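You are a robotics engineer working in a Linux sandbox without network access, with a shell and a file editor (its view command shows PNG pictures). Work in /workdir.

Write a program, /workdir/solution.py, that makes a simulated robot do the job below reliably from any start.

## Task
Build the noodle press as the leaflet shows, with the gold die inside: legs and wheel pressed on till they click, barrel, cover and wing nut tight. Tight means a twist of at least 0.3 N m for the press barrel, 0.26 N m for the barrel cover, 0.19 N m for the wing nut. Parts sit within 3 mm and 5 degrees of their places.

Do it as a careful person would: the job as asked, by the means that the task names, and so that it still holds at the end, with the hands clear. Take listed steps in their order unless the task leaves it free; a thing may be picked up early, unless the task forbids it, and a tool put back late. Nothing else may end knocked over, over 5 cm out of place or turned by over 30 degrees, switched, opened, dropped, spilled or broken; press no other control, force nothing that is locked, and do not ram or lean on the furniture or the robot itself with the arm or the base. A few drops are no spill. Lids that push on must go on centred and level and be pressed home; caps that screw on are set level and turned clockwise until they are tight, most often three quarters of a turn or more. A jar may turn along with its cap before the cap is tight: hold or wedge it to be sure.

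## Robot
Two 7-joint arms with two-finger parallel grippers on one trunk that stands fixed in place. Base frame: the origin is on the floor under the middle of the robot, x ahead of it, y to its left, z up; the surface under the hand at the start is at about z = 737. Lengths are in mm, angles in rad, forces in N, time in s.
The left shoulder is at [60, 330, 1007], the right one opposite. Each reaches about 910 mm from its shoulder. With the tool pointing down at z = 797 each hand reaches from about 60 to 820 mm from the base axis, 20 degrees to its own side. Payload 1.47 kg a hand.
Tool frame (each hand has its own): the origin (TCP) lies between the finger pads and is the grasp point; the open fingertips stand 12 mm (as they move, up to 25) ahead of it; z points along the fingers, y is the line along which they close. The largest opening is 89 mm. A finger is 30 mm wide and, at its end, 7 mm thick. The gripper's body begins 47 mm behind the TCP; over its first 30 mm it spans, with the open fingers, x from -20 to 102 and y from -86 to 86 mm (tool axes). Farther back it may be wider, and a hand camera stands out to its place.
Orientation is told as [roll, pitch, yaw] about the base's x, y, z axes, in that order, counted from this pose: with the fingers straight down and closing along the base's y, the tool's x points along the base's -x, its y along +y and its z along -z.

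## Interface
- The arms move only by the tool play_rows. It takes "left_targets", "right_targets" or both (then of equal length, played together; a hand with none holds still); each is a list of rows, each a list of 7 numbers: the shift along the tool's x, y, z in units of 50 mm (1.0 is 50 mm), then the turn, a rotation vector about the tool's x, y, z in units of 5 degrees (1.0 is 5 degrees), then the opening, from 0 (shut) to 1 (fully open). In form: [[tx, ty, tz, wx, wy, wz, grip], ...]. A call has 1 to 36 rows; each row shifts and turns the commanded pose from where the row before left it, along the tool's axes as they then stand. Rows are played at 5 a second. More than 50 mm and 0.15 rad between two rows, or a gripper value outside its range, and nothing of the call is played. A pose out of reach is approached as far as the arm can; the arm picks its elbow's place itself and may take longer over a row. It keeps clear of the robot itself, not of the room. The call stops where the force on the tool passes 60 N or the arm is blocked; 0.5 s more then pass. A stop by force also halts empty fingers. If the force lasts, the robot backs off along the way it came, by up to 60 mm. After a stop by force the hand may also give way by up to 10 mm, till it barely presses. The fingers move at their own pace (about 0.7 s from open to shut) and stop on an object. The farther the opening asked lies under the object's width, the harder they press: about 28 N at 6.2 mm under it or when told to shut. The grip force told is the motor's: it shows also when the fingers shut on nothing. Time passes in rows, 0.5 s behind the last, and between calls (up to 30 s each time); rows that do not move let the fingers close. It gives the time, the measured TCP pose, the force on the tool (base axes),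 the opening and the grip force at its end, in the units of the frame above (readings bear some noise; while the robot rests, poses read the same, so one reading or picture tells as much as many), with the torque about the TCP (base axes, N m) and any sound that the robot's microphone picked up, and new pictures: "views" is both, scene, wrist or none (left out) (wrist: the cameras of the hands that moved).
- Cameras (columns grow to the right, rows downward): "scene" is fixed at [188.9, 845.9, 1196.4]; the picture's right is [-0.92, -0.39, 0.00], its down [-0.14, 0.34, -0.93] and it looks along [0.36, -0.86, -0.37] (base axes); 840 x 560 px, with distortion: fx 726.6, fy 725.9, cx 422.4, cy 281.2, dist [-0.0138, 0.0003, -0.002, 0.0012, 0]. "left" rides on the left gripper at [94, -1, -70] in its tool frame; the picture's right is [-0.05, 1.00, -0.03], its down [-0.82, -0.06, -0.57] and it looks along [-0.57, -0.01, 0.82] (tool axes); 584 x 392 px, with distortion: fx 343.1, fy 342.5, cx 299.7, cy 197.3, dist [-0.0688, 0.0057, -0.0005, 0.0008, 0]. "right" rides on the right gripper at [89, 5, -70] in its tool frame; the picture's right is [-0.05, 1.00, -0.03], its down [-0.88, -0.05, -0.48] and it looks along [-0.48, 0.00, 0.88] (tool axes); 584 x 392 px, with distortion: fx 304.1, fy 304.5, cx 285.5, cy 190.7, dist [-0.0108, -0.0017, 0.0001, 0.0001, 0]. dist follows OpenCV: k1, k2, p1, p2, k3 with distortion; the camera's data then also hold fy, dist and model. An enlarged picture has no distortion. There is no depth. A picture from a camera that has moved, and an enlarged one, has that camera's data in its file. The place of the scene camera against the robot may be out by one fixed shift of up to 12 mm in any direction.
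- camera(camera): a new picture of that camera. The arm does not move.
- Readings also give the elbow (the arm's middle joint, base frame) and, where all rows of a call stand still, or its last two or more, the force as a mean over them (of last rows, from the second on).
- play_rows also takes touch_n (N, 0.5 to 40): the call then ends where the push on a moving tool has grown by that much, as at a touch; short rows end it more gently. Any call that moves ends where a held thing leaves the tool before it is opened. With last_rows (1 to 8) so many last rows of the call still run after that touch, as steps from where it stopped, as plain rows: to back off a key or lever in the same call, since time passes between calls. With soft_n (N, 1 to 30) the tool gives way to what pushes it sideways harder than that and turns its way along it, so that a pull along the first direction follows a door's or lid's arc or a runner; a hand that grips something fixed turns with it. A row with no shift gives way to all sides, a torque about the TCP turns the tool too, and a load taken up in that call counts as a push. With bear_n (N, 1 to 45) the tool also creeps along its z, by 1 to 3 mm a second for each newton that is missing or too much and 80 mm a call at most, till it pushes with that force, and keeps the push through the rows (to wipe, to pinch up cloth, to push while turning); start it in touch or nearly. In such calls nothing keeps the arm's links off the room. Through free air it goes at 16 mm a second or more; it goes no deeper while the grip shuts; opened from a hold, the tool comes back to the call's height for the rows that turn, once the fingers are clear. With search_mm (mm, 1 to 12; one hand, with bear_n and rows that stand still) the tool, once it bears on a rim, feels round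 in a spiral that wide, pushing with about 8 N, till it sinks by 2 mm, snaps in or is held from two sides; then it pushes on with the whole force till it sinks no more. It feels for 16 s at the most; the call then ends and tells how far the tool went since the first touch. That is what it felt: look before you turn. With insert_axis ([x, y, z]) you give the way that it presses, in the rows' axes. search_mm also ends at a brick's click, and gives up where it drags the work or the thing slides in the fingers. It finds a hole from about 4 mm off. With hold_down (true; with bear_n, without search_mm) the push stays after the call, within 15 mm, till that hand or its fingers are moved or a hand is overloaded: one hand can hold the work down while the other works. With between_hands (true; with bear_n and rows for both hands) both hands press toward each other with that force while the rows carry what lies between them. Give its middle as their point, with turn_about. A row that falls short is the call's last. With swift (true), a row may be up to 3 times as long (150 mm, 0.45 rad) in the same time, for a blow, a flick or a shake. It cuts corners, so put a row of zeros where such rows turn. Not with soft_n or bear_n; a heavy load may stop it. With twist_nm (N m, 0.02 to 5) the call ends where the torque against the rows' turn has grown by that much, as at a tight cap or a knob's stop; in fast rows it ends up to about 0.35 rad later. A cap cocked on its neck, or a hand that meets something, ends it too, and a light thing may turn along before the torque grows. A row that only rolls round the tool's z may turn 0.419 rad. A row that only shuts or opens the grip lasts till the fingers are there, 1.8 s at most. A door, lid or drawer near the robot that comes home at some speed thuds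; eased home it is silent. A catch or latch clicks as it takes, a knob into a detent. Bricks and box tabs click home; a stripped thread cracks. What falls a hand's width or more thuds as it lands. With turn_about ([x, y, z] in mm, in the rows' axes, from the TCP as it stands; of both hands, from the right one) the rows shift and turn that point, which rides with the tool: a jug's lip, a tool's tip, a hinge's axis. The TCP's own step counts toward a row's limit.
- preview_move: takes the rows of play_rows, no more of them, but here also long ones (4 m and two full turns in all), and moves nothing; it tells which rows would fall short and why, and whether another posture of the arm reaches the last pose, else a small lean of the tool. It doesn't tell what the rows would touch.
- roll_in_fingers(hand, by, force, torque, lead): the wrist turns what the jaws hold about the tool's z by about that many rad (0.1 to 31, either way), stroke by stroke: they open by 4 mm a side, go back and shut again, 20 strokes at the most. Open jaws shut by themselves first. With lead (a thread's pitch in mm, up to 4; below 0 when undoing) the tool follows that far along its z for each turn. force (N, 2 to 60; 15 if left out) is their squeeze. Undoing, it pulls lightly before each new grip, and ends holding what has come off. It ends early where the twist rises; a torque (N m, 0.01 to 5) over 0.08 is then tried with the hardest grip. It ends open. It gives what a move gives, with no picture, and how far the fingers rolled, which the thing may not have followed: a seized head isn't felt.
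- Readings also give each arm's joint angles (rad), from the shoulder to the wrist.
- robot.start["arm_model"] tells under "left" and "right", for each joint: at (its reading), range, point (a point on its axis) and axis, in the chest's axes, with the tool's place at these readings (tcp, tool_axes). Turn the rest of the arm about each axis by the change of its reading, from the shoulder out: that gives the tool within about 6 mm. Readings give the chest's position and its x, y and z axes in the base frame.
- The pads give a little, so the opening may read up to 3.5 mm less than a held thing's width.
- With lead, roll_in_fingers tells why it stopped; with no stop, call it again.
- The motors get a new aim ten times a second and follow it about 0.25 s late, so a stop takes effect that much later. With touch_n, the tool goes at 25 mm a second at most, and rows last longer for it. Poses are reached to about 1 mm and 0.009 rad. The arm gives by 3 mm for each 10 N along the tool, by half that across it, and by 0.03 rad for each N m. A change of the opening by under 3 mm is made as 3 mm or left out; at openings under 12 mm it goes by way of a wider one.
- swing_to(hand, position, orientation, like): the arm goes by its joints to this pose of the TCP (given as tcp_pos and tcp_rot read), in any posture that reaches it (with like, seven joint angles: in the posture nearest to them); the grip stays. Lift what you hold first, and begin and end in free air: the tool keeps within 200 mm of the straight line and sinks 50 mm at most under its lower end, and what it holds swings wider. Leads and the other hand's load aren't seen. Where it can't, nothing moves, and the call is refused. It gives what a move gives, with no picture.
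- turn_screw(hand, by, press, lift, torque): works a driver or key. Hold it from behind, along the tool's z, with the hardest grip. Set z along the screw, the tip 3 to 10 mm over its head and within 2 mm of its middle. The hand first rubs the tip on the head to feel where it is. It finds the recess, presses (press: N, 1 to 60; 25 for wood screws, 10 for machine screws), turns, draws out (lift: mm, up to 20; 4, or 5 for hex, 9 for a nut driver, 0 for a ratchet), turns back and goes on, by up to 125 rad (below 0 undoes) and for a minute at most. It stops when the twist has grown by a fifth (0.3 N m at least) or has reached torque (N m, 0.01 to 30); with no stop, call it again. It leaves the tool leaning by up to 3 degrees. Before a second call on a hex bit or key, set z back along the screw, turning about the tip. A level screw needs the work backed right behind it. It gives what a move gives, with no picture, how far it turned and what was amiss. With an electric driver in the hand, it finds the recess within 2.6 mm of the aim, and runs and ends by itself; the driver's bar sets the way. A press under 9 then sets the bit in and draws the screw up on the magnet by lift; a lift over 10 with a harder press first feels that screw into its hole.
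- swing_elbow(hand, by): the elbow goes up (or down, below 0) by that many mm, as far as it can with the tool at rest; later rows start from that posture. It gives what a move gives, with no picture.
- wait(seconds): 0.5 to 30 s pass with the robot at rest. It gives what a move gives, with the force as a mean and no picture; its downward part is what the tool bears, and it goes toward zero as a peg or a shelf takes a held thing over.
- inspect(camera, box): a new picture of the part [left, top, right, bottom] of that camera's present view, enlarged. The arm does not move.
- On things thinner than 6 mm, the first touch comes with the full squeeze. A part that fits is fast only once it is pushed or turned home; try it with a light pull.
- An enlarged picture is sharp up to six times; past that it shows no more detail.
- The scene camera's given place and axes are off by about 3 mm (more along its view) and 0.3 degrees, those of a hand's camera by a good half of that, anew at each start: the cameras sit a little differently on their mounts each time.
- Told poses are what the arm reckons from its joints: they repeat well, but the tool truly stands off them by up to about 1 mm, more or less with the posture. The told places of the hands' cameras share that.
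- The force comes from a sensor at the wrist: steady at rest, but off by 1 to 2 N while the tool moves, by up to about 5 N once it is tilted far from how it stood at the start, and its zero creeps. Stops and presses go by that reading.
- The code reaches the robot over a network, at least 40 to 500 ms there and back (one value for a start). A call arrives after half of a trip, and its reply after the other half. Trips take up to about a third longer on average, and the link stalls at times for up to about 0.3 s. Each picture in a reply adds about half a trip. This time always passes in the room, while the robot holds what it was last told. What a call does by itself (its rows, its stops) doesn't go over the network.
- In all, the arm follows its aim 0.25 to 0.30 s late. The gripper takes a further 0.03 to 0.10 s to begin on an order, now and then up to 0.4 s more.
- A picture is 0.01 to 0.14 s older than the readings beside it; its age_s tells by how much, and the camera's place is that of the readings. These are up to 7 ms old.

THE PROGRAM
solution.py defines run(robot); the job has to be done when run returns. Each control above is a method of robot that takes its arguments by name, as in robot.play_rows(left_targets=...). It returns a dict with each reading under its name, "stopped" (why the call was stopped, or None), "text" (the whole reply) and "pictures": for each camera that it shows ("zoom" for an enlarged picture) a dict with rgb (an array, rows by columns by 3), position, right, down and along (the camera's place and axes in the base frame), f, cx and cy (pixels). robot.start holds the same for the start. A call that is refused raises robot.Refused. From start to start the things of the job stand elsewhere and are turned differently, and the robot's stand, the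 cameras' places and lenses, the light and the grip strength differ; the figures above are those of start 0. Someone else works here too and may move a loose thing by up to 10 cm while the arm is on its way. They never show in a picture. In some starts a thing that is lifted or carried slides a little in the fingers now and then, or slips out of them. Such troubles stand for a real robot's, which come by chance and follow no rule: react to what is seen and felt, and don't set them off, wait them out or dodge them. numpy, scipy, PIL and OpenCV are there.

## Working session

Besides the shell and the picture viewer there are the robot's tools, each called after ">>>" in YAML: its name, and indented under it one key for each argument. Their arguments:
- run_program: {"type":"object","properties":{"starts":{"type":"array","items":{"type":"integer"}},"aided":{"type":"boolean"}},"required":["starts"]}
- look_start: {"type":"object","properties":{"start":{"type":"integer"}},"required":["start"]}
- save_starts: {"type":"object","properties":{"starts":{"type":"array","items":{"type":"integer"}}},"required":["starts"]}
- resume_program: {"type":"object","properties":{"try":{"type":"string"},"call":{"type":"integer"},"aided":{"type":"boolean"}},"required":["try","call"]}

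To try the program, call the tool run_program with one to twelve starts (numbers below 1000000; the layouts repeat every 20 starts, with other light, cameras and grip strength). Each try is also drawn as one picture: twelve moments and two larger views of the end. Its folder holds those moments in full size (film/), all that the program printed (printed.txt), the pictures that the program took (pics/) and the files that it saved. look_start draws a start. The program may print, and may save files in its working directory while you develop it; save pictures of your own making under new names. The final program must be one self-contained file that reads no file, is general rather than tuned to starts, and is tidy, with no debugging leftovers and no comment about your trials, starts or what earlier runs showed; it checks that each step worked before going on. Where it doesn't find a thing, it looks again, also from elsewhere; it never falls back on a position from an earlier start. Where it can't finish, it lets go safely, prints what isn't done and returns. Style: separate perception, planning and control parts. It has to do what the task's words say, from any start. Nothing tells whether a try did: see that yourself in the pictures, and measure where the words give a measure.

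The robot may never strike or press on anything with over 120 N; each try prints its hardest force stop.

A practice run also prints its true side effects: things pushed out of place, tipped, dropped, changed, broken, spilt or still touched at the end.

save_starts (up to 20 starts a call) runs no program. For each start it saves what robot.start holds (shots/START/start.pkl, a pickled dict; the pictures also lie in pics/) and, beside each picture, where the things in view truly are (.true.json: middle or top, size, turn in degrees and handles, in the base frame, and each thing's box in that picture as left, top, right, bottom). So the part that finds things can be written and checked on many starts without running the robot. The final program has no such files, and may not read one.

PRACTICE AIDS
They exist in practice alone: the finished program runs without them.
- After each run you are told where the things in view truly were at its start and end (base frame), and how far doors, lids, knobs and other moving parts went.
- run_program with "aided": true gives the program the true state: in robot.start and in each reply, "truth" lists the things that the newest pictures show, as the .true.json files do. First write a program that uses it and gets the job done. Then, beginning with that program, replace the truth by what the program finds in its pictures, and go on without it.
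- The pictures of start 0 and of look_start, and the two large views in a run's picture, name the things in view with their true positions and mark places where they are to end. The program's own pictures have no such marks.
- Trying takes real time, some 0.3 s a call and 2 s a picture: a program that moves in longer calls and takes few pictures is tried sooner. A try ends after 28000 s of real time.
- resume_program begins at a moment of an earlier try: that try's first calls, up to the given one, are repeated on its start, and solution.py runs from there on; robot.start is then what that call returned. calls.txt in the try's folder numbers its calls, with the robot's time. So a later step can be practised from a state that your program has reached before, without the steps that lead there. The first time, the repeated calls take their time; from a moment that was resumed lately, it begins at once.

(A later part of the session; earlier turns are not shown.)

```bash
cd /workdir && wc -l src/*.py && cat src/00_head.py src/10_kit.py
```

```text
  299 src/00_head.py
  115 src/10_kit.py
  182 src/20_fit.py
   51 src/22_camera.py
  158 src/24_search.py
  167 src/26_scene.py
  405 src/30_plan.py
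  228 src/40_control.py
  385 src/50_job.py
 1990 total
"""Builds the noodle press with two arms.

The file has five parts: geometry (shapes of the kit), perception (fitting those shapes to edges in
the hand cameras' pictures), planning (reach, clearance and grasps), control (guarded arm moves) and
the job (the leaflet's steps, each one checked). Lengths are in mm, angles in rad, forces in N.
"""
import contextlib
import itertools
from dataclasses import dataclass, field, replace
from functools import cached_property

import cv2
import numpy as np
from scipy import ndimage
from scipy.spatial import cKDTree
from scipy.spatial.transform import Rotation

# ======================================================================================
# Geometry
# ======================================================================================

X, Y, Z = np.eye(3)
DEG = np.pi / 180
DOWN = np.diag([-1.0, 1.0, -1.0])
HANDS = ("left", "right")
OTHER = {"left": "right", "right": "left"}
SIDE = {"left": 1, "right": -1}
norm = np.linalg.norm


def unit(v):
    return v / (norm(v, axis=-1, keepdims=True) + 1e-12)


def wrap(angle, period=2 * np.pi):
    return (angle + period / 2) % period - period / 2


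def heading(v):
    return np.arctan2(v[1], v[0])


def level(angle):
    """The level unit vector with this heading."""
    return np.array([np.cos(angle), np.sin(angle), 0.0])


def angle_between(a, b):
    return np.arctan2(norm(np.cross(a, b)), a @ b)


def turn(vector):
    return cv2.Rodrigues(np.asarray(vector, float))[0]


def turn_vector(matrix):
    return Rotation.from_matrix(matrix).as_rotvec()


def turn_onto(a, b):
    """The smallest turn that takes direction a to direction b."""
    return turn(unit(np.cross(a, b)) * angle_between(a, b))


def square_grid(reach, step):
    line = np.arange(-round(reach / step), round(reach / step) + 1) * step
    return np.stack(np.meshgrid(line, line), -1).reshape(-1, 2)


@dataclass(frozen=True, eq=False)
class Pose:
    p: np.ndarray = field(default_factory=lambda: np.zeros(3))
    R: np.ndarray = field(default_factory=lambda: np.eye(3))

    def __call__(self, points):
        return np.asarray(points) @ self.R.T + self.p

    def __matmul__(self, other):
        return Pose(self(other.p), self.R @ other.R)

    @property
    def axis(self):
        return self.R[:, 2]

    def inverse(self):
        return Pose(-self.p @ self.R, self.R.T)

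    def local(self, points):
        return (np.asarray(points) - self.p) @ self.R

    def shifted(self, by):
        return Pose(self.p + by, self.R)

    def backed(self, by):
        return self.shifted(-by * self.axis)

    def turned(self, matrix, about):
        return Pose(about + matrix @ (self.p - about), matrix @ self.R)


class Lathe:
    """A solid of revolution about z, given by its closed (radius, height) profile."""

    def __init__(self, profile, at=(0, 0), faint=()):
        self.profile = np.array(profile, float)
        self.at = np.array([*at, 0.0])
        self.rims = [tuple(c) for i, c in enumerate(self.profile) if c[0] > 0 and i not in faint]
        self.r, self.h = self.profile.T
        self.dr, self.dh = (np.roll(self.profile, -1, 0) - self.profile).T

    def creases(self, step):
        for r, h in self.rims:
            a = np.linspace(0, 2 * np.pi, max(16, int(2 * np.pi * r / step)), endpoint=False) + r + h
            yield self.at + np.c_[r * np.cos(a), r * np.sin(a), h + 0 * a], np.c_[-np.sin(a), np.cos(a), 0 * a]

    def skin(self, step):
        section = [(r + t * dr, h + t * dh) for r, h, dr, dh in zip(self.r, self.h, self.dr, self.dh)
                   for t in np.arange(0, 1, step / max(step, np.hypot(dr, dh)))]
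        return np.vstack([points for points, _ in Lathe(section, self.at[:2]).creases(step)])

    def outlines(self, eye, step):
        eye = eye - self.at
        for r, h, dr, dh in zip(self.r, self.h, self.dr, self.dh):
            if abs(dh) < 4 or r <= 0:
                continue
            c = (r + dr * (eye[2] - h) / dh) / (np.hypot(*eye[:2]) + 1e-9)
            count = max(2, int(abs(dh) / step))
            for side in (-1, 1) if abs(c) < 0.95 else ():
                out = level(heading(eye) + side * np.arccos(c))
                run = dr * out + dh * Z
                yield (self.at + r * out + h * Z + np.outer((np.arange(count) + 0.5) / count, run),
                       np.tile(unit(run), (count, 1)))

    def blocks(self, points, rays):
        """Which of the rays from these points run into the solid."""
        o = points - self.at
        dh = np.where(np.abs(self.dh) < 1e-3, 1e-3, self.dh)
        slope = self.dr / dh
        rise = o[:, 2:] - self.h
        r0, r1 = self.r + slope * rise, slope * rays[:, 2:]
        a = (rays[:, :2] ** 2).sum(1)[:, None] - r1 ** 2
        b = (o * rays)[:, :2].sum(1)[:, None] - r0 * r1
        square = b * b - a * ((o[:, :2] ** 2).sum(1)[:, None] - r0 ** 2)
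        hit = np.zeros(len(o), bool)
        for sign in (-1, 1):
            t = (sign * np.sqrt(np.abs(square)) - b) / (a + 1e-12)
            along = (rise + t * rays[:, 2:]) / dh
            hit |= ((square > 0) & (t > 0.2) & (along >= 0) & (along <= 1)).any(1)
        return hit


class Slab:
    """A convex anticlockwise outline with round holes, drawn out from low to high along a frame's z."""

    def __init__(self, outline, low, high, holes=(), frame=Pose()):
        self.outline, self.low, self.high = np.array(outline, float), low, high
        self.holes, self.frame = holes, frame
        self.sides = np.roll(self.outline, -1, 0) - self.outline

    def creases(self, step):
        for h in (self.low, self.high):
            for corner, side in zip(self.outline, self.sides):
                count = max(1, int(norm(side) / step))
                flat = corner + np.outer((np.arange(count) + 0.5) / count, side)
                yield (self.frame(np.c_[flat, np.full(count, h)]),
                       np.tile(self.frame.R[:, :2] @ unit(side), (count, 1)))
            for x, y, r in self.holes:
                for points, tangents in Lathe([(r, h)], (x, y)).creases(step / 3):
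                    yield self.frame(points), tangents @ self.frame.R.T

    def outlines(self, eye, step):
        return ()

    def covers(self, flat):
        inward = unit(self.sides[:, ::-1] * [-1, 1])
        inside = (flat @ inward.T > (self.outline * inward).sum(1)).all(1)
        for x, y, r in self.holes:
            inside &= norm(flat - (x, y), axis=1) > r
        return inside

    def skin(self, step):
        flat = square_grid(np.abs(self.outline).max(), step)
        flat = flat[self.covers(flat)]
        top = self.frame(np.c_[flat, np.full(len(flat), self.high)])
        return np.vstack([top, *(points for points, _ in self.creases(step))])

    def blocks(self, points, rays):
        o, d = self.frame.local(points), rays @ self.frame.R
        hit = np.zeros(len(o), bool)
        for h in np.linspace(self.low, self.high, 4):
            t = (h - o[:, 2]) / (d[:, 2] + 1e-12)
            hit |= (t > 0.2) & self.covers(o[:, :2] + t[:, None] * d[:, :2])
        return hit


class Strokes:
    """Straight edges with no body behind them."""

    def __init__(self, ends):
        self.ends = np.array(ends, float)

    def creases(self, step):
        for a, b in self.ends:
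            points = np.linspace(a, b, int(norm(b - a) / step) + 1)
            yield points, np.tile(unit(b - a), (len(points), 1))

    def skin(self, step):
        return self.ends[:, 0]

    def outlines(self, eye, step):
        return ()

    def blocks(self, points, rays):
        return np.zeros(len(points), bool)


def rounded_box(x0, x1, y0, y1, radius):
    centres = [(x1 - radius, y1 - radius), (x0 + radius, y1 - radius),
               (x0 + radius, y0 + radius), (x1 - radius, y0 + radius)]
    return [np.array(c) + radius * level((k + i / 4) * np.pi / 2)[:2] for k, c in enumerate(centres) for i in range(5)]


class Shape:
    """A part's solids in kit units, standing on z = 0.

    It looks the same after each period of spin (0: round); lying is its tilt when it rests on its side.
    """

    def __init__(self, name, solids, step, period=0.0, lying=None):
        self.name, self.solids, self.step, self.period, self.lying = name, solids, step, period, lying
        self.creases = [c for solid in solids for c in solid.creases(step)]
        self.corners = np.vstack([points for points, _ in self.creases])
        self.skin = np.vstack([solid.skin(4) for solid in solids])
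        self.radius = norm(self.corners[:, :2], axis=1).max()
        self.height = self.corners[:, 2].max()
        self.middle = np.round((self.corners.min(0) + self.corners.max(0)) / 2 * (1, 1, 10)) / (1, 1, 10)
        self.extent = norm(self.corners - self.middle, axis=1).max()


@dataclass(frozen=True, eq=False)
class Thing:
    """A shape at a pose; scale is the kit's mm per unit, and score tells how well pictures bear it out."""
    shape: Shape
    pose: Pose
    scale: float
    score: float = 0.0

    def point(self, local):
        return self.pose(np.asarray(local, float) * self.scale)

    def at(self, pose):
        return replace(self, pose=pose)

    def shifted(self, by):
        return self.at(self.pose.shifted(by))

    def upright(self):
        return self.at(self.pose.turned(turn_onto(self.pose.axis, Z), self.middle))

    @cached_property
    def middle(self):
        return self.point(self.shape.middle)

    @cached_property
    def corners(self):
        return self.point(self.shape.corners)

    @property
    def extent(self):
        return self.shape.extent * np.max(self.scale)

    @property
    def tilt(self):
        return angle_between(self.pose.axis, Z)

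    def hides(self, points, eye):
        """Which points this thing hides from the eye."""
        rays = unit(eye - points)
        toward = self.middle - points
        near = (toward * toward).sum(1) - (toward * rays).sum(1) ** 2 < (self.extent + 1) ** 2
        hidden = np.zeros(len(points), bool)
        if near.any():
            o, d = self.pose.local(points[near]) / self.scale, unit(rays[near] @ self.pose.R / self.scale)
            hidden[near] = np.any([solid.blocks(o, d) for solid in self.shape.solids], 0)
        return hidden

    def edges(self, eye, others=(), most=2000):
        """Points and tangents of the edges that show from the eye, in kit units."""
        local_eye = self.pose.local(eye) / self.scale
        lines = self.shape.creases + [o for s in self.shape.solids for o in s.outlines(local_eye, self.shape.step)]
        points, tangents = (np.vstack(column) for column in zip(*lines))
        thin = max(1, len(points) // most)
        points, tangents = points[::thin], tangents[::thin]
        for thing in (self, *others):
            shown = ~thing.hides(self.point(points), eye)
            points, tangents = points[shown], tangents[shown]
        return points, tangents




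EDGEWISE = Pose(R=np.c_[X, Z, -Y])
CORNERS = [(40, 40), (-40, 40), (40, -40), (-40, -40)]
POCKETS = [(79.7, 29.9), (79.7, -29.9)]
BOARD = np.array([(-323, -157, -20.2), (340, 98.6, -11.7)])
BASE_BLOCK = np.array([(-63.75, -57.85, -11), (105.3, 57.85, 0)])


def spun(angle):
    return Pose(R=turn(Z * angle))


def tube(inner, outer, low, high, at=(0, 0)):
    return Lathe([(inner, low), (outer, low), (outer, high), (inner, high)], at)


BASE = Shape("base", [Slab(rounded_box(*BASE_BLOCK.T[:2].ravel(), 10), -11, 0, [(*c, 5.1) for c in CORNERS]),
                      tube(22.7, 24.5, 0, 3.5), *[tube(19.7, 22.6, 0, 2.9, at) for at in POCKETS]], 3, 2 * np.pi)
DIE = Shape("die", [Lathe([(0, 0), (18.3, 0), (19, 0.7), (19, 9.2), (18.3, 10), (0, 10)])], 1.5)
BOWL = Shape("bowl", [Lathe([(0, 0), (21.4, 0), (21.4, 4.2), (31.5, 19.9), (31.5, 28.8), (30.8, 29.5), (29.2, 29.5),
                             (28.9, 28.9), (28.9, 19.45), (19.1, 4.6), (0, 4.6)])], 2)
LEG = Shape("leg", [Lathe([(0, 0), (3.55, 0), (4.55, 1), (4.55, 8.9), (6.55, 8.9), (6.55, 58.5), (2.95, 58.5),
                           (2.95, 65.7), (1.9, 66.9), (0, 66.9)])], 1, lying=90 * DEG)
PLATE = Shape("plate", [Slab(rounded_box(-49.85, 49.85, -49.85, 49.85, 8.3), 0, 4.5,
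                             [(*c, 3.7) for c in CORNERS] + [(0, 0, 16.6)]),
                        Lathe([(16.6, 4.5), (24.2, 4.5), (24.2, 16.2), (23.7, 17), (20.4, 17), (19.6, 16.2),
                               (19.6, 13.2), (16.6, 13.2)])], 2.5, np.pi / 2)
RING = Shape("ring", [Lathe([(19.5, 0), (23.7, 0), (23.7, 6.2), (20.4, 6.2), (19.5, 5.3)])], 1.5)
BARREL = Shape("barrel", [Lathe([(25, 0), (27.4, 0), (27.4, 18.85), (26.95, 19.95), (21.25, 19.95), (21.25, 72.3),
                                 (20.55, 73), (18.6, 73), (17.7, 72.1), (17.7, 17), (25, 17)])], 2, lying=96.6 * DEG)
PISTON = Shape("piston", [Lathe([(0, 0), (17, 0), (17, 11), (16.4, 11.65), (5.3, 11.65), (5.3, 74.9), (3.3, 74.9),
                                 (3.3, 106.9), (2.55, 107.9), (0, 107.9)])], 1.2, lying=98 * DEG)
COVER = Shape("cover", [Lathe([(21.6, 0), (24.6, 0), (24.6, 12.7), (24, 13.4), (10.05, 13.4), (10.05, 21.25),
                               (9.45, 21.85), (6.1, 21.85), (5.6, 21.25), (5.6, 10), (21.6, 10)])], 1.5)
WHEEL = Shape("wheel", [Lathe([(30.4, 0.45), (33, 0.45), (34.9, 2.65), (34.9, 6.8), (33, 9), (30.4, 9), (28.3, 6.8),
                               (28.3, 2.65)]),
                        Lathe([(3.7, 0), (11.6, 0), (11.6, 17.3), (10.9, 18.2), (4.8, 18.2), (3.7, 17)]),
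                        *[Slab(rounded_box(11.6, 28.3, -2.85, 2.85, 0)[::5], 1.95, 7.1, frame=spun(k * np.pi / 2))
                          for k in range(4)]], 2, np.pi / 2)
RIM_HEIGHT = 4.7
WASHER = Shape("washer", [Lathe([(3.67, 0), (9.92, 0), (9.92, 2.3), (9.62, 2.6), (4.17, 2.6), (3.67, 2.1)])], 0.8)
WING = [(6.5, 2.75), (12.1, 5.95), (15.3, 12.55), (13.8, 17.3), (9.2, 16.6), (5.45, 8.25)]
NUT = Shape("nut", [tube(4.1, 6.6, 0, 8.5), *[Slab(WING, -1.63, 1.63, frame=spun(a * DEG) @ EDGEWISE)
                                              for a in (90, -90)]], 0.8, np.pi, lying=90 * DEG)
PEG = Shape("peg", [Lathe([(0, 0), (6.5, 0), (6.5, 6), (2.9, 6), (2.9, 13), (0, 13)])], 0.8)

FULL_OPENING = 88.8
FINGER = Shape("finger", [Slab(rounded_box(-15.5, 15.5, -0.3, 7.5, 0)[::5], -15, 0),
                          Slab(rounded_box(-15.5, 15.5, -70, 0, 0)[::5], -7.5, 0.3, frame=EDGEWISE),
                          Slab(rounded_box(-14, 14, -70, -14, 0)[::5], -11, -7.5, frame=EDGEWISE),
                          Slab(rounded_box(-17, 17, -70, -37, 0)[::5], -32, -11, frame=EDGEWISE)], 10)
FINGER_OUTLINE = np.array([[(-16, 0.33, -33), (-16, 0.33, -5)], [(-11.7, 0.33, -0.05), (10.4, 0.33, -0.05)],
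                           [(13.45, 3.1, 0.03), (13.45, 6.4, 0.03)], [(14.45, 7.38, -3.5), (14.45, 7.38, -11.5)],
                           [(11.8, 10.36, -17.5), (11.8, 10.43, -33)]])


def fingertip(opening):
    """How far the fingertips stand ahead of the TCP; they swing on 55 mm links."""
    return np.sqrt(55 ** 2 - (opening / 2 - 8.935) ** 2) - 30.04


@dataclass(frozen=True)
class Grip:
    """Where a shape is taken: at a radius, between two heights. Only soft parts aren't gripped with all force."""
    radius: float
    low: float
    high: float
    squeeze: float = FULL_OPENING


GRIPS = {DIE: Grip(19, 0.7, 9.2), BOWL: Grip(31.5, 19.9, 28.8), LEG: Grip(6.55, 25, 58.5), PLATE: Grip(24.2, 6, 16.2),
         RING: Grip(23.7, 0, 6.2, squeeze=2.3), BARREL: Grip(21.25, 26, 72), PISTON: Grip(5.3, 50, 74.9),
         COVER: Grip(24.6, 0, 12.7), WHEEL: Grip(11.6, 8, 17.3), WASHER: Grip(10, 0, 2.3), NUT: Grip(15.5, 10, 15.5)}


@dataclass(frozen=True)
class Step:
    """One part's place in the press.

    The seat is given in the kit units of the first part named in on; a second one there gives the axis. The part
    first meets the press entry units above the seat, and may be let go slack mm above it. Hue bounds its colour
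    against the board, as (channel of colour(), sign, limit). A part with a thread goes travel units below the seat
    until it is tight by twist N m; brace names the part that would turn along with it.
    """
    name: str
    shape: Shape
    on: tuple
    seat: tuple
    entry: float
    slack: float
    hue: tuple = ()
    clicks: bool = False
    twist: float = 0.0
    travel: float = 0.0
    brace: str = None


GOLDEN = ((1, -1, -0.25),)
STEPS = {step.name: step for step in (
    Step("black die", DIE, ("base",), (*POCKETS[0], 0), 2.9, 1.8, ((1, 1, -0.1), (2, -1, -0.4))),
    Step("white die", DIE, ("base",), (*POCKETS[1], 0), 2.9, 1.8, ((1, 1, -0.1), (2, 1, 0.05))),
    Step("bowl", BOWL, ("base",), (0, 0, 0), 3.5, 1.8),
    *(Step(f"leg {k + 1}", LEG, ("base",), (*at, -8.9), 8.9, 4.5, clicks=True) for k, at in enumerate(CORNERS)),
    Step("collar plate", PLATE, ("base",), (0, 0, 49.8), 8.4, 2.2, ((0, 1, 0.25),)),
    Step("gold die", DIE, ("collar plate",), (0, 0, 13.2), 3.8, 1.8, GOLDEN),
    Step("sealing ring", RING, ("collar plate", "gold die"), (0, 0, 17), 6.2, 2.2, ((0, -1, -0.35),)),
    Step("barrel", BARREL, ("collar plate",), (0, 0, 13.5), 9.7, 2.5, twist=0.3, travel=6.5),
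    Step("piston", PISTON, ("barrel",), (0, 0, 17), 56, 8),
    Step("cover", COVER, ("barrel", "piston"), (0, 0, 69.6), 55.4, 2.5, GOLDEN, twist=0.26, travel=6.5),
    Step("wheel", WHEEL, ("cover", "piston"), (0, 0, 28.5), 33.3, 7, ((2, -1, -0.5),), clicks=True),
    Step("washer", WASHER, ("wheel",), (0, 0, 18.2), 14.8, 6, ((1, 1, 0.1),)),
    Step("wing nut", NUT, ("wheel",), (0, 0, 26.2), 7.1, 4, GOLDEN, twist=0.19, travel=5.4, brace="wheel"))}
```

```bash
cd /workdir && cat src/30_plan.py
```

```text
# ======================================================================================
# Planning
# ======================================================================================

BLOCKED = 30.0
ROOM = 10.0
STANDOFF = 55.0
HOVER = 35.0
SPINS = np.arange(24) * 15 * DEG


def stacked(poses):
    return np.array([pose.p for pose in poses]), np.array([pose.R for pose in poses])


class Kinematics:
    """An arm's joint angles, with the elbow up, for poses of its tool."""

    def __init__(self, model, chest):
        self.rest = np.array(model["at"])
        self.points, self.axes = chest(model["point"]), unit(np.array(model["axis"]) @ chest.R.T)
        self.tool = chest @ Pose(np.array(model["tcp"]), np.array(model["tool_axes"]).T)
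        self.shoulder, self.roll_sign = self.points[0], np.sign(self.axes[6] @ self.tool.axis)

    def forward(self, joints):
        """The tool's places and axes, and how fast each joint shifts (in 300 mm) and turns it."""
        R, p, hinges = np.tile(np.eye(3), (len(joints), 1, 1)), np.zeros((len(joints), 3)), []
        for axis, point, angles in zip(self.axes, self.points, (joints - self.rest).T):
            hinges.append((R @ axis, p + R @ point))
            R = R @ Rotation.from_rotvec(np.outer(angles, axis)).as_matrix()
            p = hinges[-1][1] - R @ point
        places = p + R @ self.tool.p
        rates = np.stack([np.c_[np.cross(axis, places - point) / 300, axis] for axis, point in hinges], -1)
        return places, R @ self.tool.R, rates

    def solve(self, poses):
        """Joint angles for the poses, and a cost that grows as they near the arm's limits."""
        places, axes = stacked(poses)
        joints = np.tile([0, 0.2, 0, 1.5, 0, 1.3, 0], (len(poses), 1))
        joints[:, 0] = heading((places - 250 * axes[:, :, 2] - self.shoulder).T) * self.axes[0][2]
        for _ in range(16):
            reached, R, rates = self.forward(joints)
            rates[:, :, 2] = 0
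            miss = np.c_[(places - reached) / 300, np.cross(R[:, :, 2], axes[:, :, 2])]
            across = rates.transpose(0, 2, 1)
            change = (across @ np.linalg.solve(rates @ across + 1e-3 * np.eye(6), miss[..., None]))[..., 0]
            joints += change / np.maximum(1, np.abs(change).max(1, keepdims=True) / 0.4)
            joints[:, 3] = np.maximum(joints[:, 3], 0.5)
        roll = np.arctan2((R[:, :, 1] * axes[:, :, 0]).sum(1), (R[:, :, 0] * axes[:, :, 0]).sum(1))
        joints[:, 6] = wrap(joints[:, 6] + self.roll_sign * roll)
        elbow, forearm, wrist, roll = joints.T[3:]
        nearness = np.c_[0.65 - elbow, elbow - 2.8, 0.35 - wrist, wrist - 2.5, np.abs(roll) - 2.85] / 0.16
        strain = 4 * np.exp(np.minimum(nearness, 5)).sum(1) + 0.3 * forearm ** 2 + 0.05 * roll ** 2
        return joints, strain + 3000 * norm(miss, axis=1)

    def strain(self, poses):
        return self.solve(poses)[1]

    def strain_along(self, poses, way):
        return np.maximum(self.strain(poses), self.strain([pose.shifted(way) for pose in poses]))

    def sweep(self, start, joints, end):
        """Poses in a straight line from start to end, turning the way round that the wrist can."""
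        swing = turn_vector(turn_onto(start.axis, end.axis))
        likely = self.roll_sign * (self.solve([end])[0][0, 6] - joints[6])
        roll = likely + wrap(heading((turn(swing) @ start.R).T @ end.R[:, 0]) - likely)
        count = int(max(norm(end.p - start.p) / 36, np.hypot(norm(swing), roll) / 0.138)) + 1
        return [Pose(start.p + t * (end.p - start.p), turn(t * swing) @ start.R @ turn(t * roll * Z))
                for t in np.linspace(0, 1, count + 1)]

    def within_reach(self, pose):
        """The pose, drawn toward the shoulder as far as needed."""
        poses = [pose.shifted(k * level(heading(self.shoulder - pose.p))) for k in range(0, 300, 10)]
        return poses[int(np.argmax(self.solve(poses)[0][:, 3] > 0.85))]


class Hull:
    """Boxes round the gripper and its load, mirrored in y, each with the clearance that it should have."""

    def __init__(self, opening, width, load=None):
        y, tip = opening / 2, fingertip(width)
        boxes = [(-12, 12, y, y + 7.5, tip - 15, tip, 1.2), (-15.5, 15.5, y, y + 7.5, tip - 15, tip - 3, 1.2),
                 (-15.5, 15.5, y + 2, y + 12, tip - 37, tip - 15, 1.8), (-18, 18, y + 8, y + 38, -80, tip - 37, 3),
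                 (-22, 22, -50, 50, -80, -42, 3), (-40, 40, -65, 65, -150, -75, 6), (-65, 0, -25, 25, -128, -88, 6),
                 (0, 110, -22, 22, -135, -85, 6), (68, 110, -22, 22, -100, -58, 6), (-55, 55, -55, 55, -300, -150, 10)]
        if load is not None:
            low, high = load.corners.min(0), load.corners.max(0)
            boxes.append((low[0], high[0], -high[1], high[1], low[2], high[2], 3))
        boxes = np.array(boxes, np.float32)
        self.low, self.high, self.clearance = boxes[:, 0:6:2], boxes[:, 1:6:2], boxes[:, 6]
        shares = np.array(list(itertools.product((0, 0.5, 1), (0, 1), (0, 0.5, 1))))
        points = self.low[:, None] + shares * (self.high - self.low)[:, None]
        self.points = np.concatenate([points, points * (1, -1, 1)], 1).astype(np.float32)


def outside(points, low, high):
    """How far points lie outside a box."""
    beyond = np.maximum(low - points, points - high)
    return np.maximum(np.maximum(beyond[..., 0], beyond[..., 1]), beyond[..., 2])


class Space:
    """What a gripper has to keep clear of: points on things, and blocks given as (pose, low corner, high corner)."""

    def __init__(self, things, blocks=(), near=None):
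        self.blocks = blocks
        points = np.vstack([thing.point(thing.shape.skin) for thing in things])
        kept = np.arange(len(points)) % 5 == 0
        if near is not None:
            distance = norm(points - near, axis=1)
            kept = (distance < 80) | kept & (distance < 350)
        self.points = np.vstack([1e4 * Z, points[kept]]).astype(np.float32)

    def gaps(self, poses, hull):
        """For each pose, the gap round each of the hull's boxes."""
        places, axes = (a.astype(np.float32) for a in stacked(poses))
        local = (self.points - places[:, None]) @ axes
        local[..., 1] = np.abs(local[..., 1])
        close = outside(local, hull.low.min(0), hull.high.max(0)) < 32
        close[:, 0] = True
        firsts = np.cumsum(close.sum(1)) - close.sum(1)
        gaps = np.minimum.reduceat(outside(local[close][:, None], hull.low, hull.high), firsts)
        corners = hull.points.reshape(-1, 3) @ axes.transpose(0, 2, 1) + places[:, None]
        for pose, low, high in self.blocks:
            gaps = np.minimum(gaps, outside(pose.local(corners), low, high).reshape(*gaps.shape, -1).min(2))
        return gaps

    def crowding(self, poses, hull):
        return 6 * np.exp(np.minimum(-self.gaps(poses, hull) / hull.clearance, 5)).sum(1)


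@dataclass(frozen=True, eq=False)
class Grasp:
    """A hand's pose on a thing of some width, and either the pose to carry it to or the arc to turn it by."""
    cost: float = BLOCKED
    hand: str = None
    width: float = 0.0
    pick: Pose = None
    place: Pose = None
    arc: float = 0.0

    @property
    def opening(self):
        return min(FULL_OPENING, self.width + ROOM)


def grip_width(thing):
    return 2 * GRIPS[thing.shape].radius * thing.scale


def wing_slope(nut):
    """How far a lying nut is rolled about its axis, as it rests on its hub and one wing."""
    slope = wrap(heading(nut.pose.R[2]), np.pi)
    return slope if nut.tilt > 1 and abs(slope) < 0.7 else 0.0


def holds(thing, lean):
    """Costs and tool poses, in a thing's frame, of ways to hold it with the fingers leaning off its axis."""
    grip, width = GRIPS[thing.shape], grip_width(thing)
    tip, R = fingertip(width), turn(Y * lean) @ DOWN
    line = np.outer(np.linspace(grip.low, grip.high, 61) * thing.scale, Z)
    length = np.ptp(line[:, 2])
    across = np.sin(lean) ** 2
    least = 1.5 + 2.5 * across * (thing.shape is not NUT)
    costs, poses = [], []
    for spot, aside, bite in itertools.product(line[[30, 45] if length > 20 else [30]], (0, -8, 8),
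                                               least + np.array([-1, 0.5, 2, 4, 7.5, 12.5, 18.5])):
        pose = Pose(spot - R @ (aside, 0, tip - bite), R)
        x, _, z = pose.local(line).T
        overlap = length * np.mean((np.abs(x) < 14) & (z < tip - least) & (z > tip - 36))
        if overlap > 0.5:
            shallow = across * max(0.0, 6 + 0.2 * width - bite)
            costs.append(20 / overlap - 20 / min(length, 34) + abs(aside) / 8 + norm(spot - line[30]) / 25 + shallow / 4)
            poses.append(pose)
    itself = Space([thing.at(Pose())], near=line[30])
    costs = costs + itself.crowding(poses, Hull(width + ROOM, width))
    return sorted(zip(costs, poses), key=lambda hold: hold[0])


def pinches(thing):
    """Grasps that pinch a thing from straight above, however it lies; they cost by how skew the fingers meet it."""
    points = np.vstack([thing.corners, thing.point(thing.shape.skin)])
    low, high = points[:, 2].min(), points[:, 2].max()
    for yaw, share in itertools.product(SPINS + heading(thing.pose.axis), (0.06, 0.3, 0.6)):
        tips = Pose(np.r_[thing.middle[:2], max(low + share * (high - low), high - 45)], turn(yaw * Z) @ DOWN)
        local = tips.local(points)
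        local = local[(np.abs(local[:, 0]) < 14) & (local[:, 2] < -1)]
        if len(local):
            a, b = (local[side * local[:, 1] > (side * local[:, 1]).max() - 1].mean(0) for side in (1, -1))
            width = np.ptp(local[:, 1])
            pick = tips @ Pose(np.array([0, (a + b)[1] / 2, -fingertip(width)]))
            if width < FULL_OPENING - 4:
                yield Grasp(20 * angle_between(a - b, Y) + 10 / min(-a[2], -b[2]), None, width, pick)


def righting(thing):
    """The turn, as far as a hand can lean, that brings a thing to stand or to lie on its side."""
    tilt = thing.shape.lying if thing.shape.lying and thing.tilt > 0.7 else 0.0
    return turn(unit(np.cross(Z, thing.pose.axis)) * np.clip(tilt - thing.tilt, -0.7, 0.7))


def lined_up(tool, held, seat):
    """The tool's pose at which the thing that it holds sits in the seat."""
    R = turn_onto(held.pose.axis, Z)
    if held.shape is PLATE:
        R = turn(Z * wrap(heading(seat.pose.R[:, 0]) - heading(R @ held.pose.R[:, 0]), PLATE.period)) @ R
    return tool.turned(R, held.pose.p).shifted(seat.pose.p - held.pose.p)


def slant_cost(poses):
    return 3.5 * np.arccos(np.clip(-stacked(poses)[1][:, 2, 2], -1, 1))


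def repeat_cost(pick, failed):
    return sum(4.0 for old in failed if norm(turn_vector(old.R.T @ pick.R)) < 0.3 and norm(old.p - pick.p) < 12)


class Planner:
    """Chooses poses and ways that the arms can reach and that keep clear of the scene."""
    LEANS = np.outer([0, 8, 16, 24, 32, 50, 60, 70, 80, 90, 100, 110, 120], (DEG, -DEG)).ravel()[1:]

    def __init__(self, readings):
        chest = Pose(np.array(readings["chest position"]), np.array(readings["chest axes"]).T)
        self.arms = {hand: Kinematics(readings["arm_model"][hand], chest) for hand in HANDS}
        self.scene = None

    def space(self, without=None, near=None):
        """The scene with table, board and base; the leaflet leans behind the board, and the room is unknown beyond."""
        base, far = self.scene.base, 3000
        low, high = BOARD * base.scale
        leaflet = base.pose @ Pose(np.array([0, high[1] + 30, low[2]]), turn(-28 * DEG * X))
        blocks = [(base.pose, -far, np.array([far, far, low[2]])),
                  *((base.pose, *(block * base.scale - (far * Z, 0 * Z))) for block in (BOARD, BASE_BLOCK)),
                  (leaflet, np.array([-270, 0, -50]), np.array([320, 150, 300])),
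                  (base.pose, np.array([high[0] + 200, -far, -far]), far)]
        return Space(self.scene.others(without) + self.scene.stands, blocks, near)

    def nearest_hand(self, point):
        return min(HANDS, key=lambda hand: norm(point - self.arms[hand].shoulder))

    def parking(self, hand):
        return Pose(self.arms[hand].shoulder + (250, 100 * SIDE[hand], 80), turn(Z * np.pi) @ DOWN)

    def station(self, hand, mount, centre, from_behind):
        """A high pose from which the hand's camera sees its half of the board round the centre pose."""
        yaw, depth = (np.pi, 120) if from_behind else (25 * DEG * SIDE[hand], -230)
        R = centre.R @ turn(Z * (np.pi / 2 + yaw)) @ turn(Y * 17 * DEG) @ DOWN
        return self.arms[hand].within_reach(Pose(centre((-200 * SIDE[hand], depth, 370)) - R @ mount.p, R))

    def viewpoint(self, hand, mount, joints, name, thing, distance, earlier):
        """A pose from which the hand's camera sees the thing freely, and from another side than the earlier eyes."""
        arm, others = self.arms[hand], self.scene.others(name)
        outward = np.cross(-Z, level(heading(thing.middle - arm.shoulder)))
        poses, costs = [], []
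        for yaw, lean, extra in itertools.product(SPINS, (0, 0.25, 0.5), (0, 60)):
            R = turn(lean * outward) @ turn(yaw * Z) @ DOWN
            poses.append(Pose(thing.middle - R @ (mount.p + (distance + extra) * np.array([-0.5, 0, 0.866])), R))
            costs.append(3 * lean + extra / 50)
        solved, strain = arm.solve(poses)
        costs += strain + 0.4 * np.abs(solved[:, 6] - joints[6])
        costs += 3 * self.space(near=thing.middle).crowding([p.backed(-20) for p in poses], Hull(FULL_OPENING, 0))
        points = thing.corners[::len(thing.corners) // 40]
        best = (np.inf, None)
        for k in np.argsort(costs):
            if costs[k] > best[0]:
                break
            eye = poses[k](mount.p)
            alike = sum(max(0.0, 0.65 - angle_between(eye - thing.middle, old - thing.middle)) for old in earlier)
            hidden = np.mean(np.any([other.hides(points, eye) for other in others], 0)) if others else 0
            best = min(best, (costs[k] + 15 * alike + 10 * hidden, k))
        return poses[best[1]]

    def route(self, hand, start, joints, end, hull):
        """Poses from start to end that rise over whatever is in the way."""
        poses, space = self.arms[hand].sweep(start, joints, end), self.space()
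        heights = np.array([pose.p[2] for pose in poses])
        lifts = np.arange(0, 340, 12)
        for k, pose in enumerate(poses):
            tight = space.gaps([pose.shifted((lift - 8) * Z) for lift in lifts], hull).min(1) < 18
            heights[k] += 0 if tight.all() else lifts[np.argmin(tight)]
        heights = ndimage.maximum_filter1d(np.where(heights > stacked(poses)[0][:, 2], heights, 0), 3)
        heights = np.maximum(heights, stacked(poses)[0][:, 2])
        heights = np.minimum(np.maximum.accumulate(heights), np.maximum.accumulate(heights[::-1])[::-1])
        return [*(pose.shifted((z - pose.p[2]) * Z) for pose, z in zip(poses, heights)), end]

    def transfer(self, step, failed):
        """The best grasp by which one hand can take a part and set it into its seat, unlike those that failed."""
        thing, seat = self.scene.things[step.name], self.scene.seat(step)
        width = grip_width(thing)
        hull = Hull(min(FULL_OPENING, width + ROOM), width)
        here, there = self.space(step.name, thing.middle), self.space(step.name, seat.middle)
        seat = seat.shifted(0.6 * step.slack * Z)
        rise = (step.entry * thing.scale + HOVER) * Z
        best = Grasp()
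        for lean, (from_spins, to_spins) in itertools.product(self.LEANS, self.spin_sets(thing)):
            frames = [thing.pose @ spun(a) for a in from_spins]
            frames = [frame for frame in frames if (frame.R @ turn(Y * lean))[2, 2] > np.cos(50 * DEG)]
            if not frames or 3.5 * abs(lean) > best.cost:
                continue
            goals = [seat.pose @ spun(a) for a in to_spins]
            options = holds(thing, lean)
            picks, places = ([frame @ options[0][1] for frame in group] for group in (frames, goals))
            blind = 4.0 * (lean < -0.8)
            reach = {hand: (arm.strain_along(picks, 70 * Z) + 1.3 * slant_cost(picks),
                            arm.strain_along(places, rise) + slant_cost(places) + blind)
                     for hand, arm in self.arms.items()}
            least = min(a.min() + b.min() for a, b in reach.values())
            for cost, hold in options:
                if cost + least > best.cost:
                    break
                picks, places = ([frame @ hold for frame in group] for group in (frames, goals))
                taking = here.crowding(picks, hull) + here.crowding([p.backed(30) for p in picks], hull)
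                taking += [repeat_cost(pick, failed) for pick in picks]
                if cost + least + taking.min() > best.cost:
                    continue
                setting = there.crowding(places, hull)
                for hand, (a, b) in reach.items():
                    i, j = np.argmin(a + taking), np.argmin(b + setting)
                    total = cost + a[i] + taking[i] + b[j] + setting[j]
                    if total < best.cost:
                        best = Grasp(total, hand, width, picks[i], places[j].shifted(-0.6 * step.slack * Z))
        return best

    @staticmethod
    def spin_sets(thing):
        """Spins of the hand about a thing's axis where it lies, each set with those that go with it at its seat."""
        if thing.shape is PLATE:
            return [(SPINS[k::6], SPINS[k::6]) for k in (0, 2, 3, 4)]
        if thing.shape is NUT:
            return [(SPINS[::12] + wing_slope(thing) / 2, SPINS)]
        return [(SPINS + heading(thing.pose.R[2]), SPINS)]

    def relay(self, name, failed):
        """The best pinch by which a hand can lay an awkward part down where there is room, within both arms' reach."""
        thing, base = self.scene.things[name], self.scene.base
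        here, around = self.space(name, thing.middle), self.space(name)
        spots = base.point([(x, y, BOARD[1, 2]) for x in range(-240, 280, 20) for y in range(-120, 60, 20)])
        crowd = np.exp((thing.extent + 25 - cKDTree(around.points[:, :2]).query(spots[:, :2])[0]) / 12)
        afar = np.max([norm(spots - arm.shoulder, axis=1) for arm in self.arms.values()], 0) / 200
        laid = thing.at(thing.pose.turned(righting(thing), thing.middle))
        laid = laid.shifted(spots[np.argmin(crowd + afar)] - np.r_[laid.middle[:2], laid.corners[:, 2].min()])
        grasps = [replace(grasp, place=laid.pose @ thing.pose.inverse() @ grasp.pick) for grasp in pinches(thing)]
        costs = [grasp.cost + here.crowding([grasp.pick, grasp.pick.backed(30)], Hull(grasp.opening, grasp.width)).sum()
                 + repeat_cost(grasp.pick, failed) for grasp in grasps]
        best = Grasp()
        for hand, arm in self.arms.items() if grasps else ():
            total = costs + arm.strain([g.pick for g in grasps]) + arm.strain([g.place for g in grasps])
            if total.min() < best.cost:
                best = replace(grasps[np.argmin(total)], cost=total.min(), hand=hand)
        return best

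    def stroke(self, name, hands):
        """The grasp from above by which a part can best be turned clockwise."""
        thing = self.scene.things[name].upright()
        width = grip_width(thing)
        hull, space = Hull(width + ROOM, width), self.space(name, thing.middle)
        best = Grasp()
        for lean, hand in itertools.product(np.array([0, 6, 11, 16]) * DEG, hands):
            if 25 * lean > best.cost:
                break
            hold = min(holds(thing, lean), key=lambda h: h[0] + space.crowding([thing.pose @ h[1]], hull)[0])[1]
            if thing.shape is NUT:
                starts = [thing.pose @ spun(a) @ hold @ spun(a + b) for a in SPINS[::2] for b in (0, np.pi)]
            else:
                starts = [thing.pose @ spun(a) @ hold for a in SPINS]
            poses = [start.turned(turn(-a * Z), thing.pose.p) for start in starts for a in SPINS]
            joints, strain = self.arms[hand].solve(poses)
            strain = np.where(np.abs(joints[:, 6]) < 2.8, strain, np.inf).reshape(len(starts), -1)
            costs = np.maximum.accumulate(strain, 1) + 12 / (SPINS + 1e-3) + 25 * lean
            i, j = np.unravel_index(np.argmin(costs), costs.shape)
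            if costs[i, j] < best.cost:
                best = Grasp(costs[i, j], hand, width, starts[i], arc=SPINS[j])
        return best

    def brace(self, name, hand):
        """The grasp across the wheel's rim, from the hand's own side and with its camera down, out of the other's way."""
        wheel, arm = self.scene.things[name], self.arms[hand]
        width, rim = 2 * wheel.shape.radius * wheel.scale, wheel.point(RIM_HEIGHT * Z)
        poses = [Pose(rim, turn(yaw * Z) @ turn(-lean * DEG * Y) @ DOWN).backed(fingertip(width) - 8)
                 for yaw in SPINS for lean in (75, 82, 90)]
        toward_other = level(heading(self.arms[OTHER[hand]].shoulder - rim))
        costs = np.maximum(arm.strain(poses), arm.strain([pose.backed(STANDOFF + 10) for pose in poses]))
        costs += self.space(name, rim).crowding(poses, Hull(FULL_OPENING, width))
        costs += np.exp(-3 * stacked(poses)[1][:, :, 2] @ toward_other)
        return Grasp(costs.min(), hand, width, poses[np.argmin(costs)]) if costs.min() < BLOCKED else Grasp()

    def team(self, step):
        """The grasp that turns a part, and the other hand's that braces what would turn along, if anything does."""
        if not step.brace:
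            return self.stroke(step.name, HANDS), None
        pairs = [(self.stroke(step.name, [hand]), self.brace(step.brace, OTHER[hand])) for hand in HANDS]
        return min(pairs, key=lambda pair: pair[0].cost + pair[1].cost)

    def over(self, point, opening):
        """A hand and its pose with the fingertips, at this opening, on a point."""
        hull, space, options = Hull(opening, opening), self.space(near=point), []
        for hand, arm in self.arms.items():
            outward = np.cross(-Z, level(heading(point - arm.shoulder)))
            poses = [Pose(point, turn(lean * outward) @ turn(yaw * Z) @ DOWN).backed(fingertip(opening))
                     for yaw in SPINS for lean in (0, 0.1, 0.2)]
            costs = arm.strain(poses) + 8 * slant_cost(poses) + space.crowding([p.backed(4) for p in poses], hull)
            options.append(Grasp(costs.min(), hand, opening, poses[np.argmin(costs)]))
        return min(options, key=lambda grasp: grasp.cost)
```

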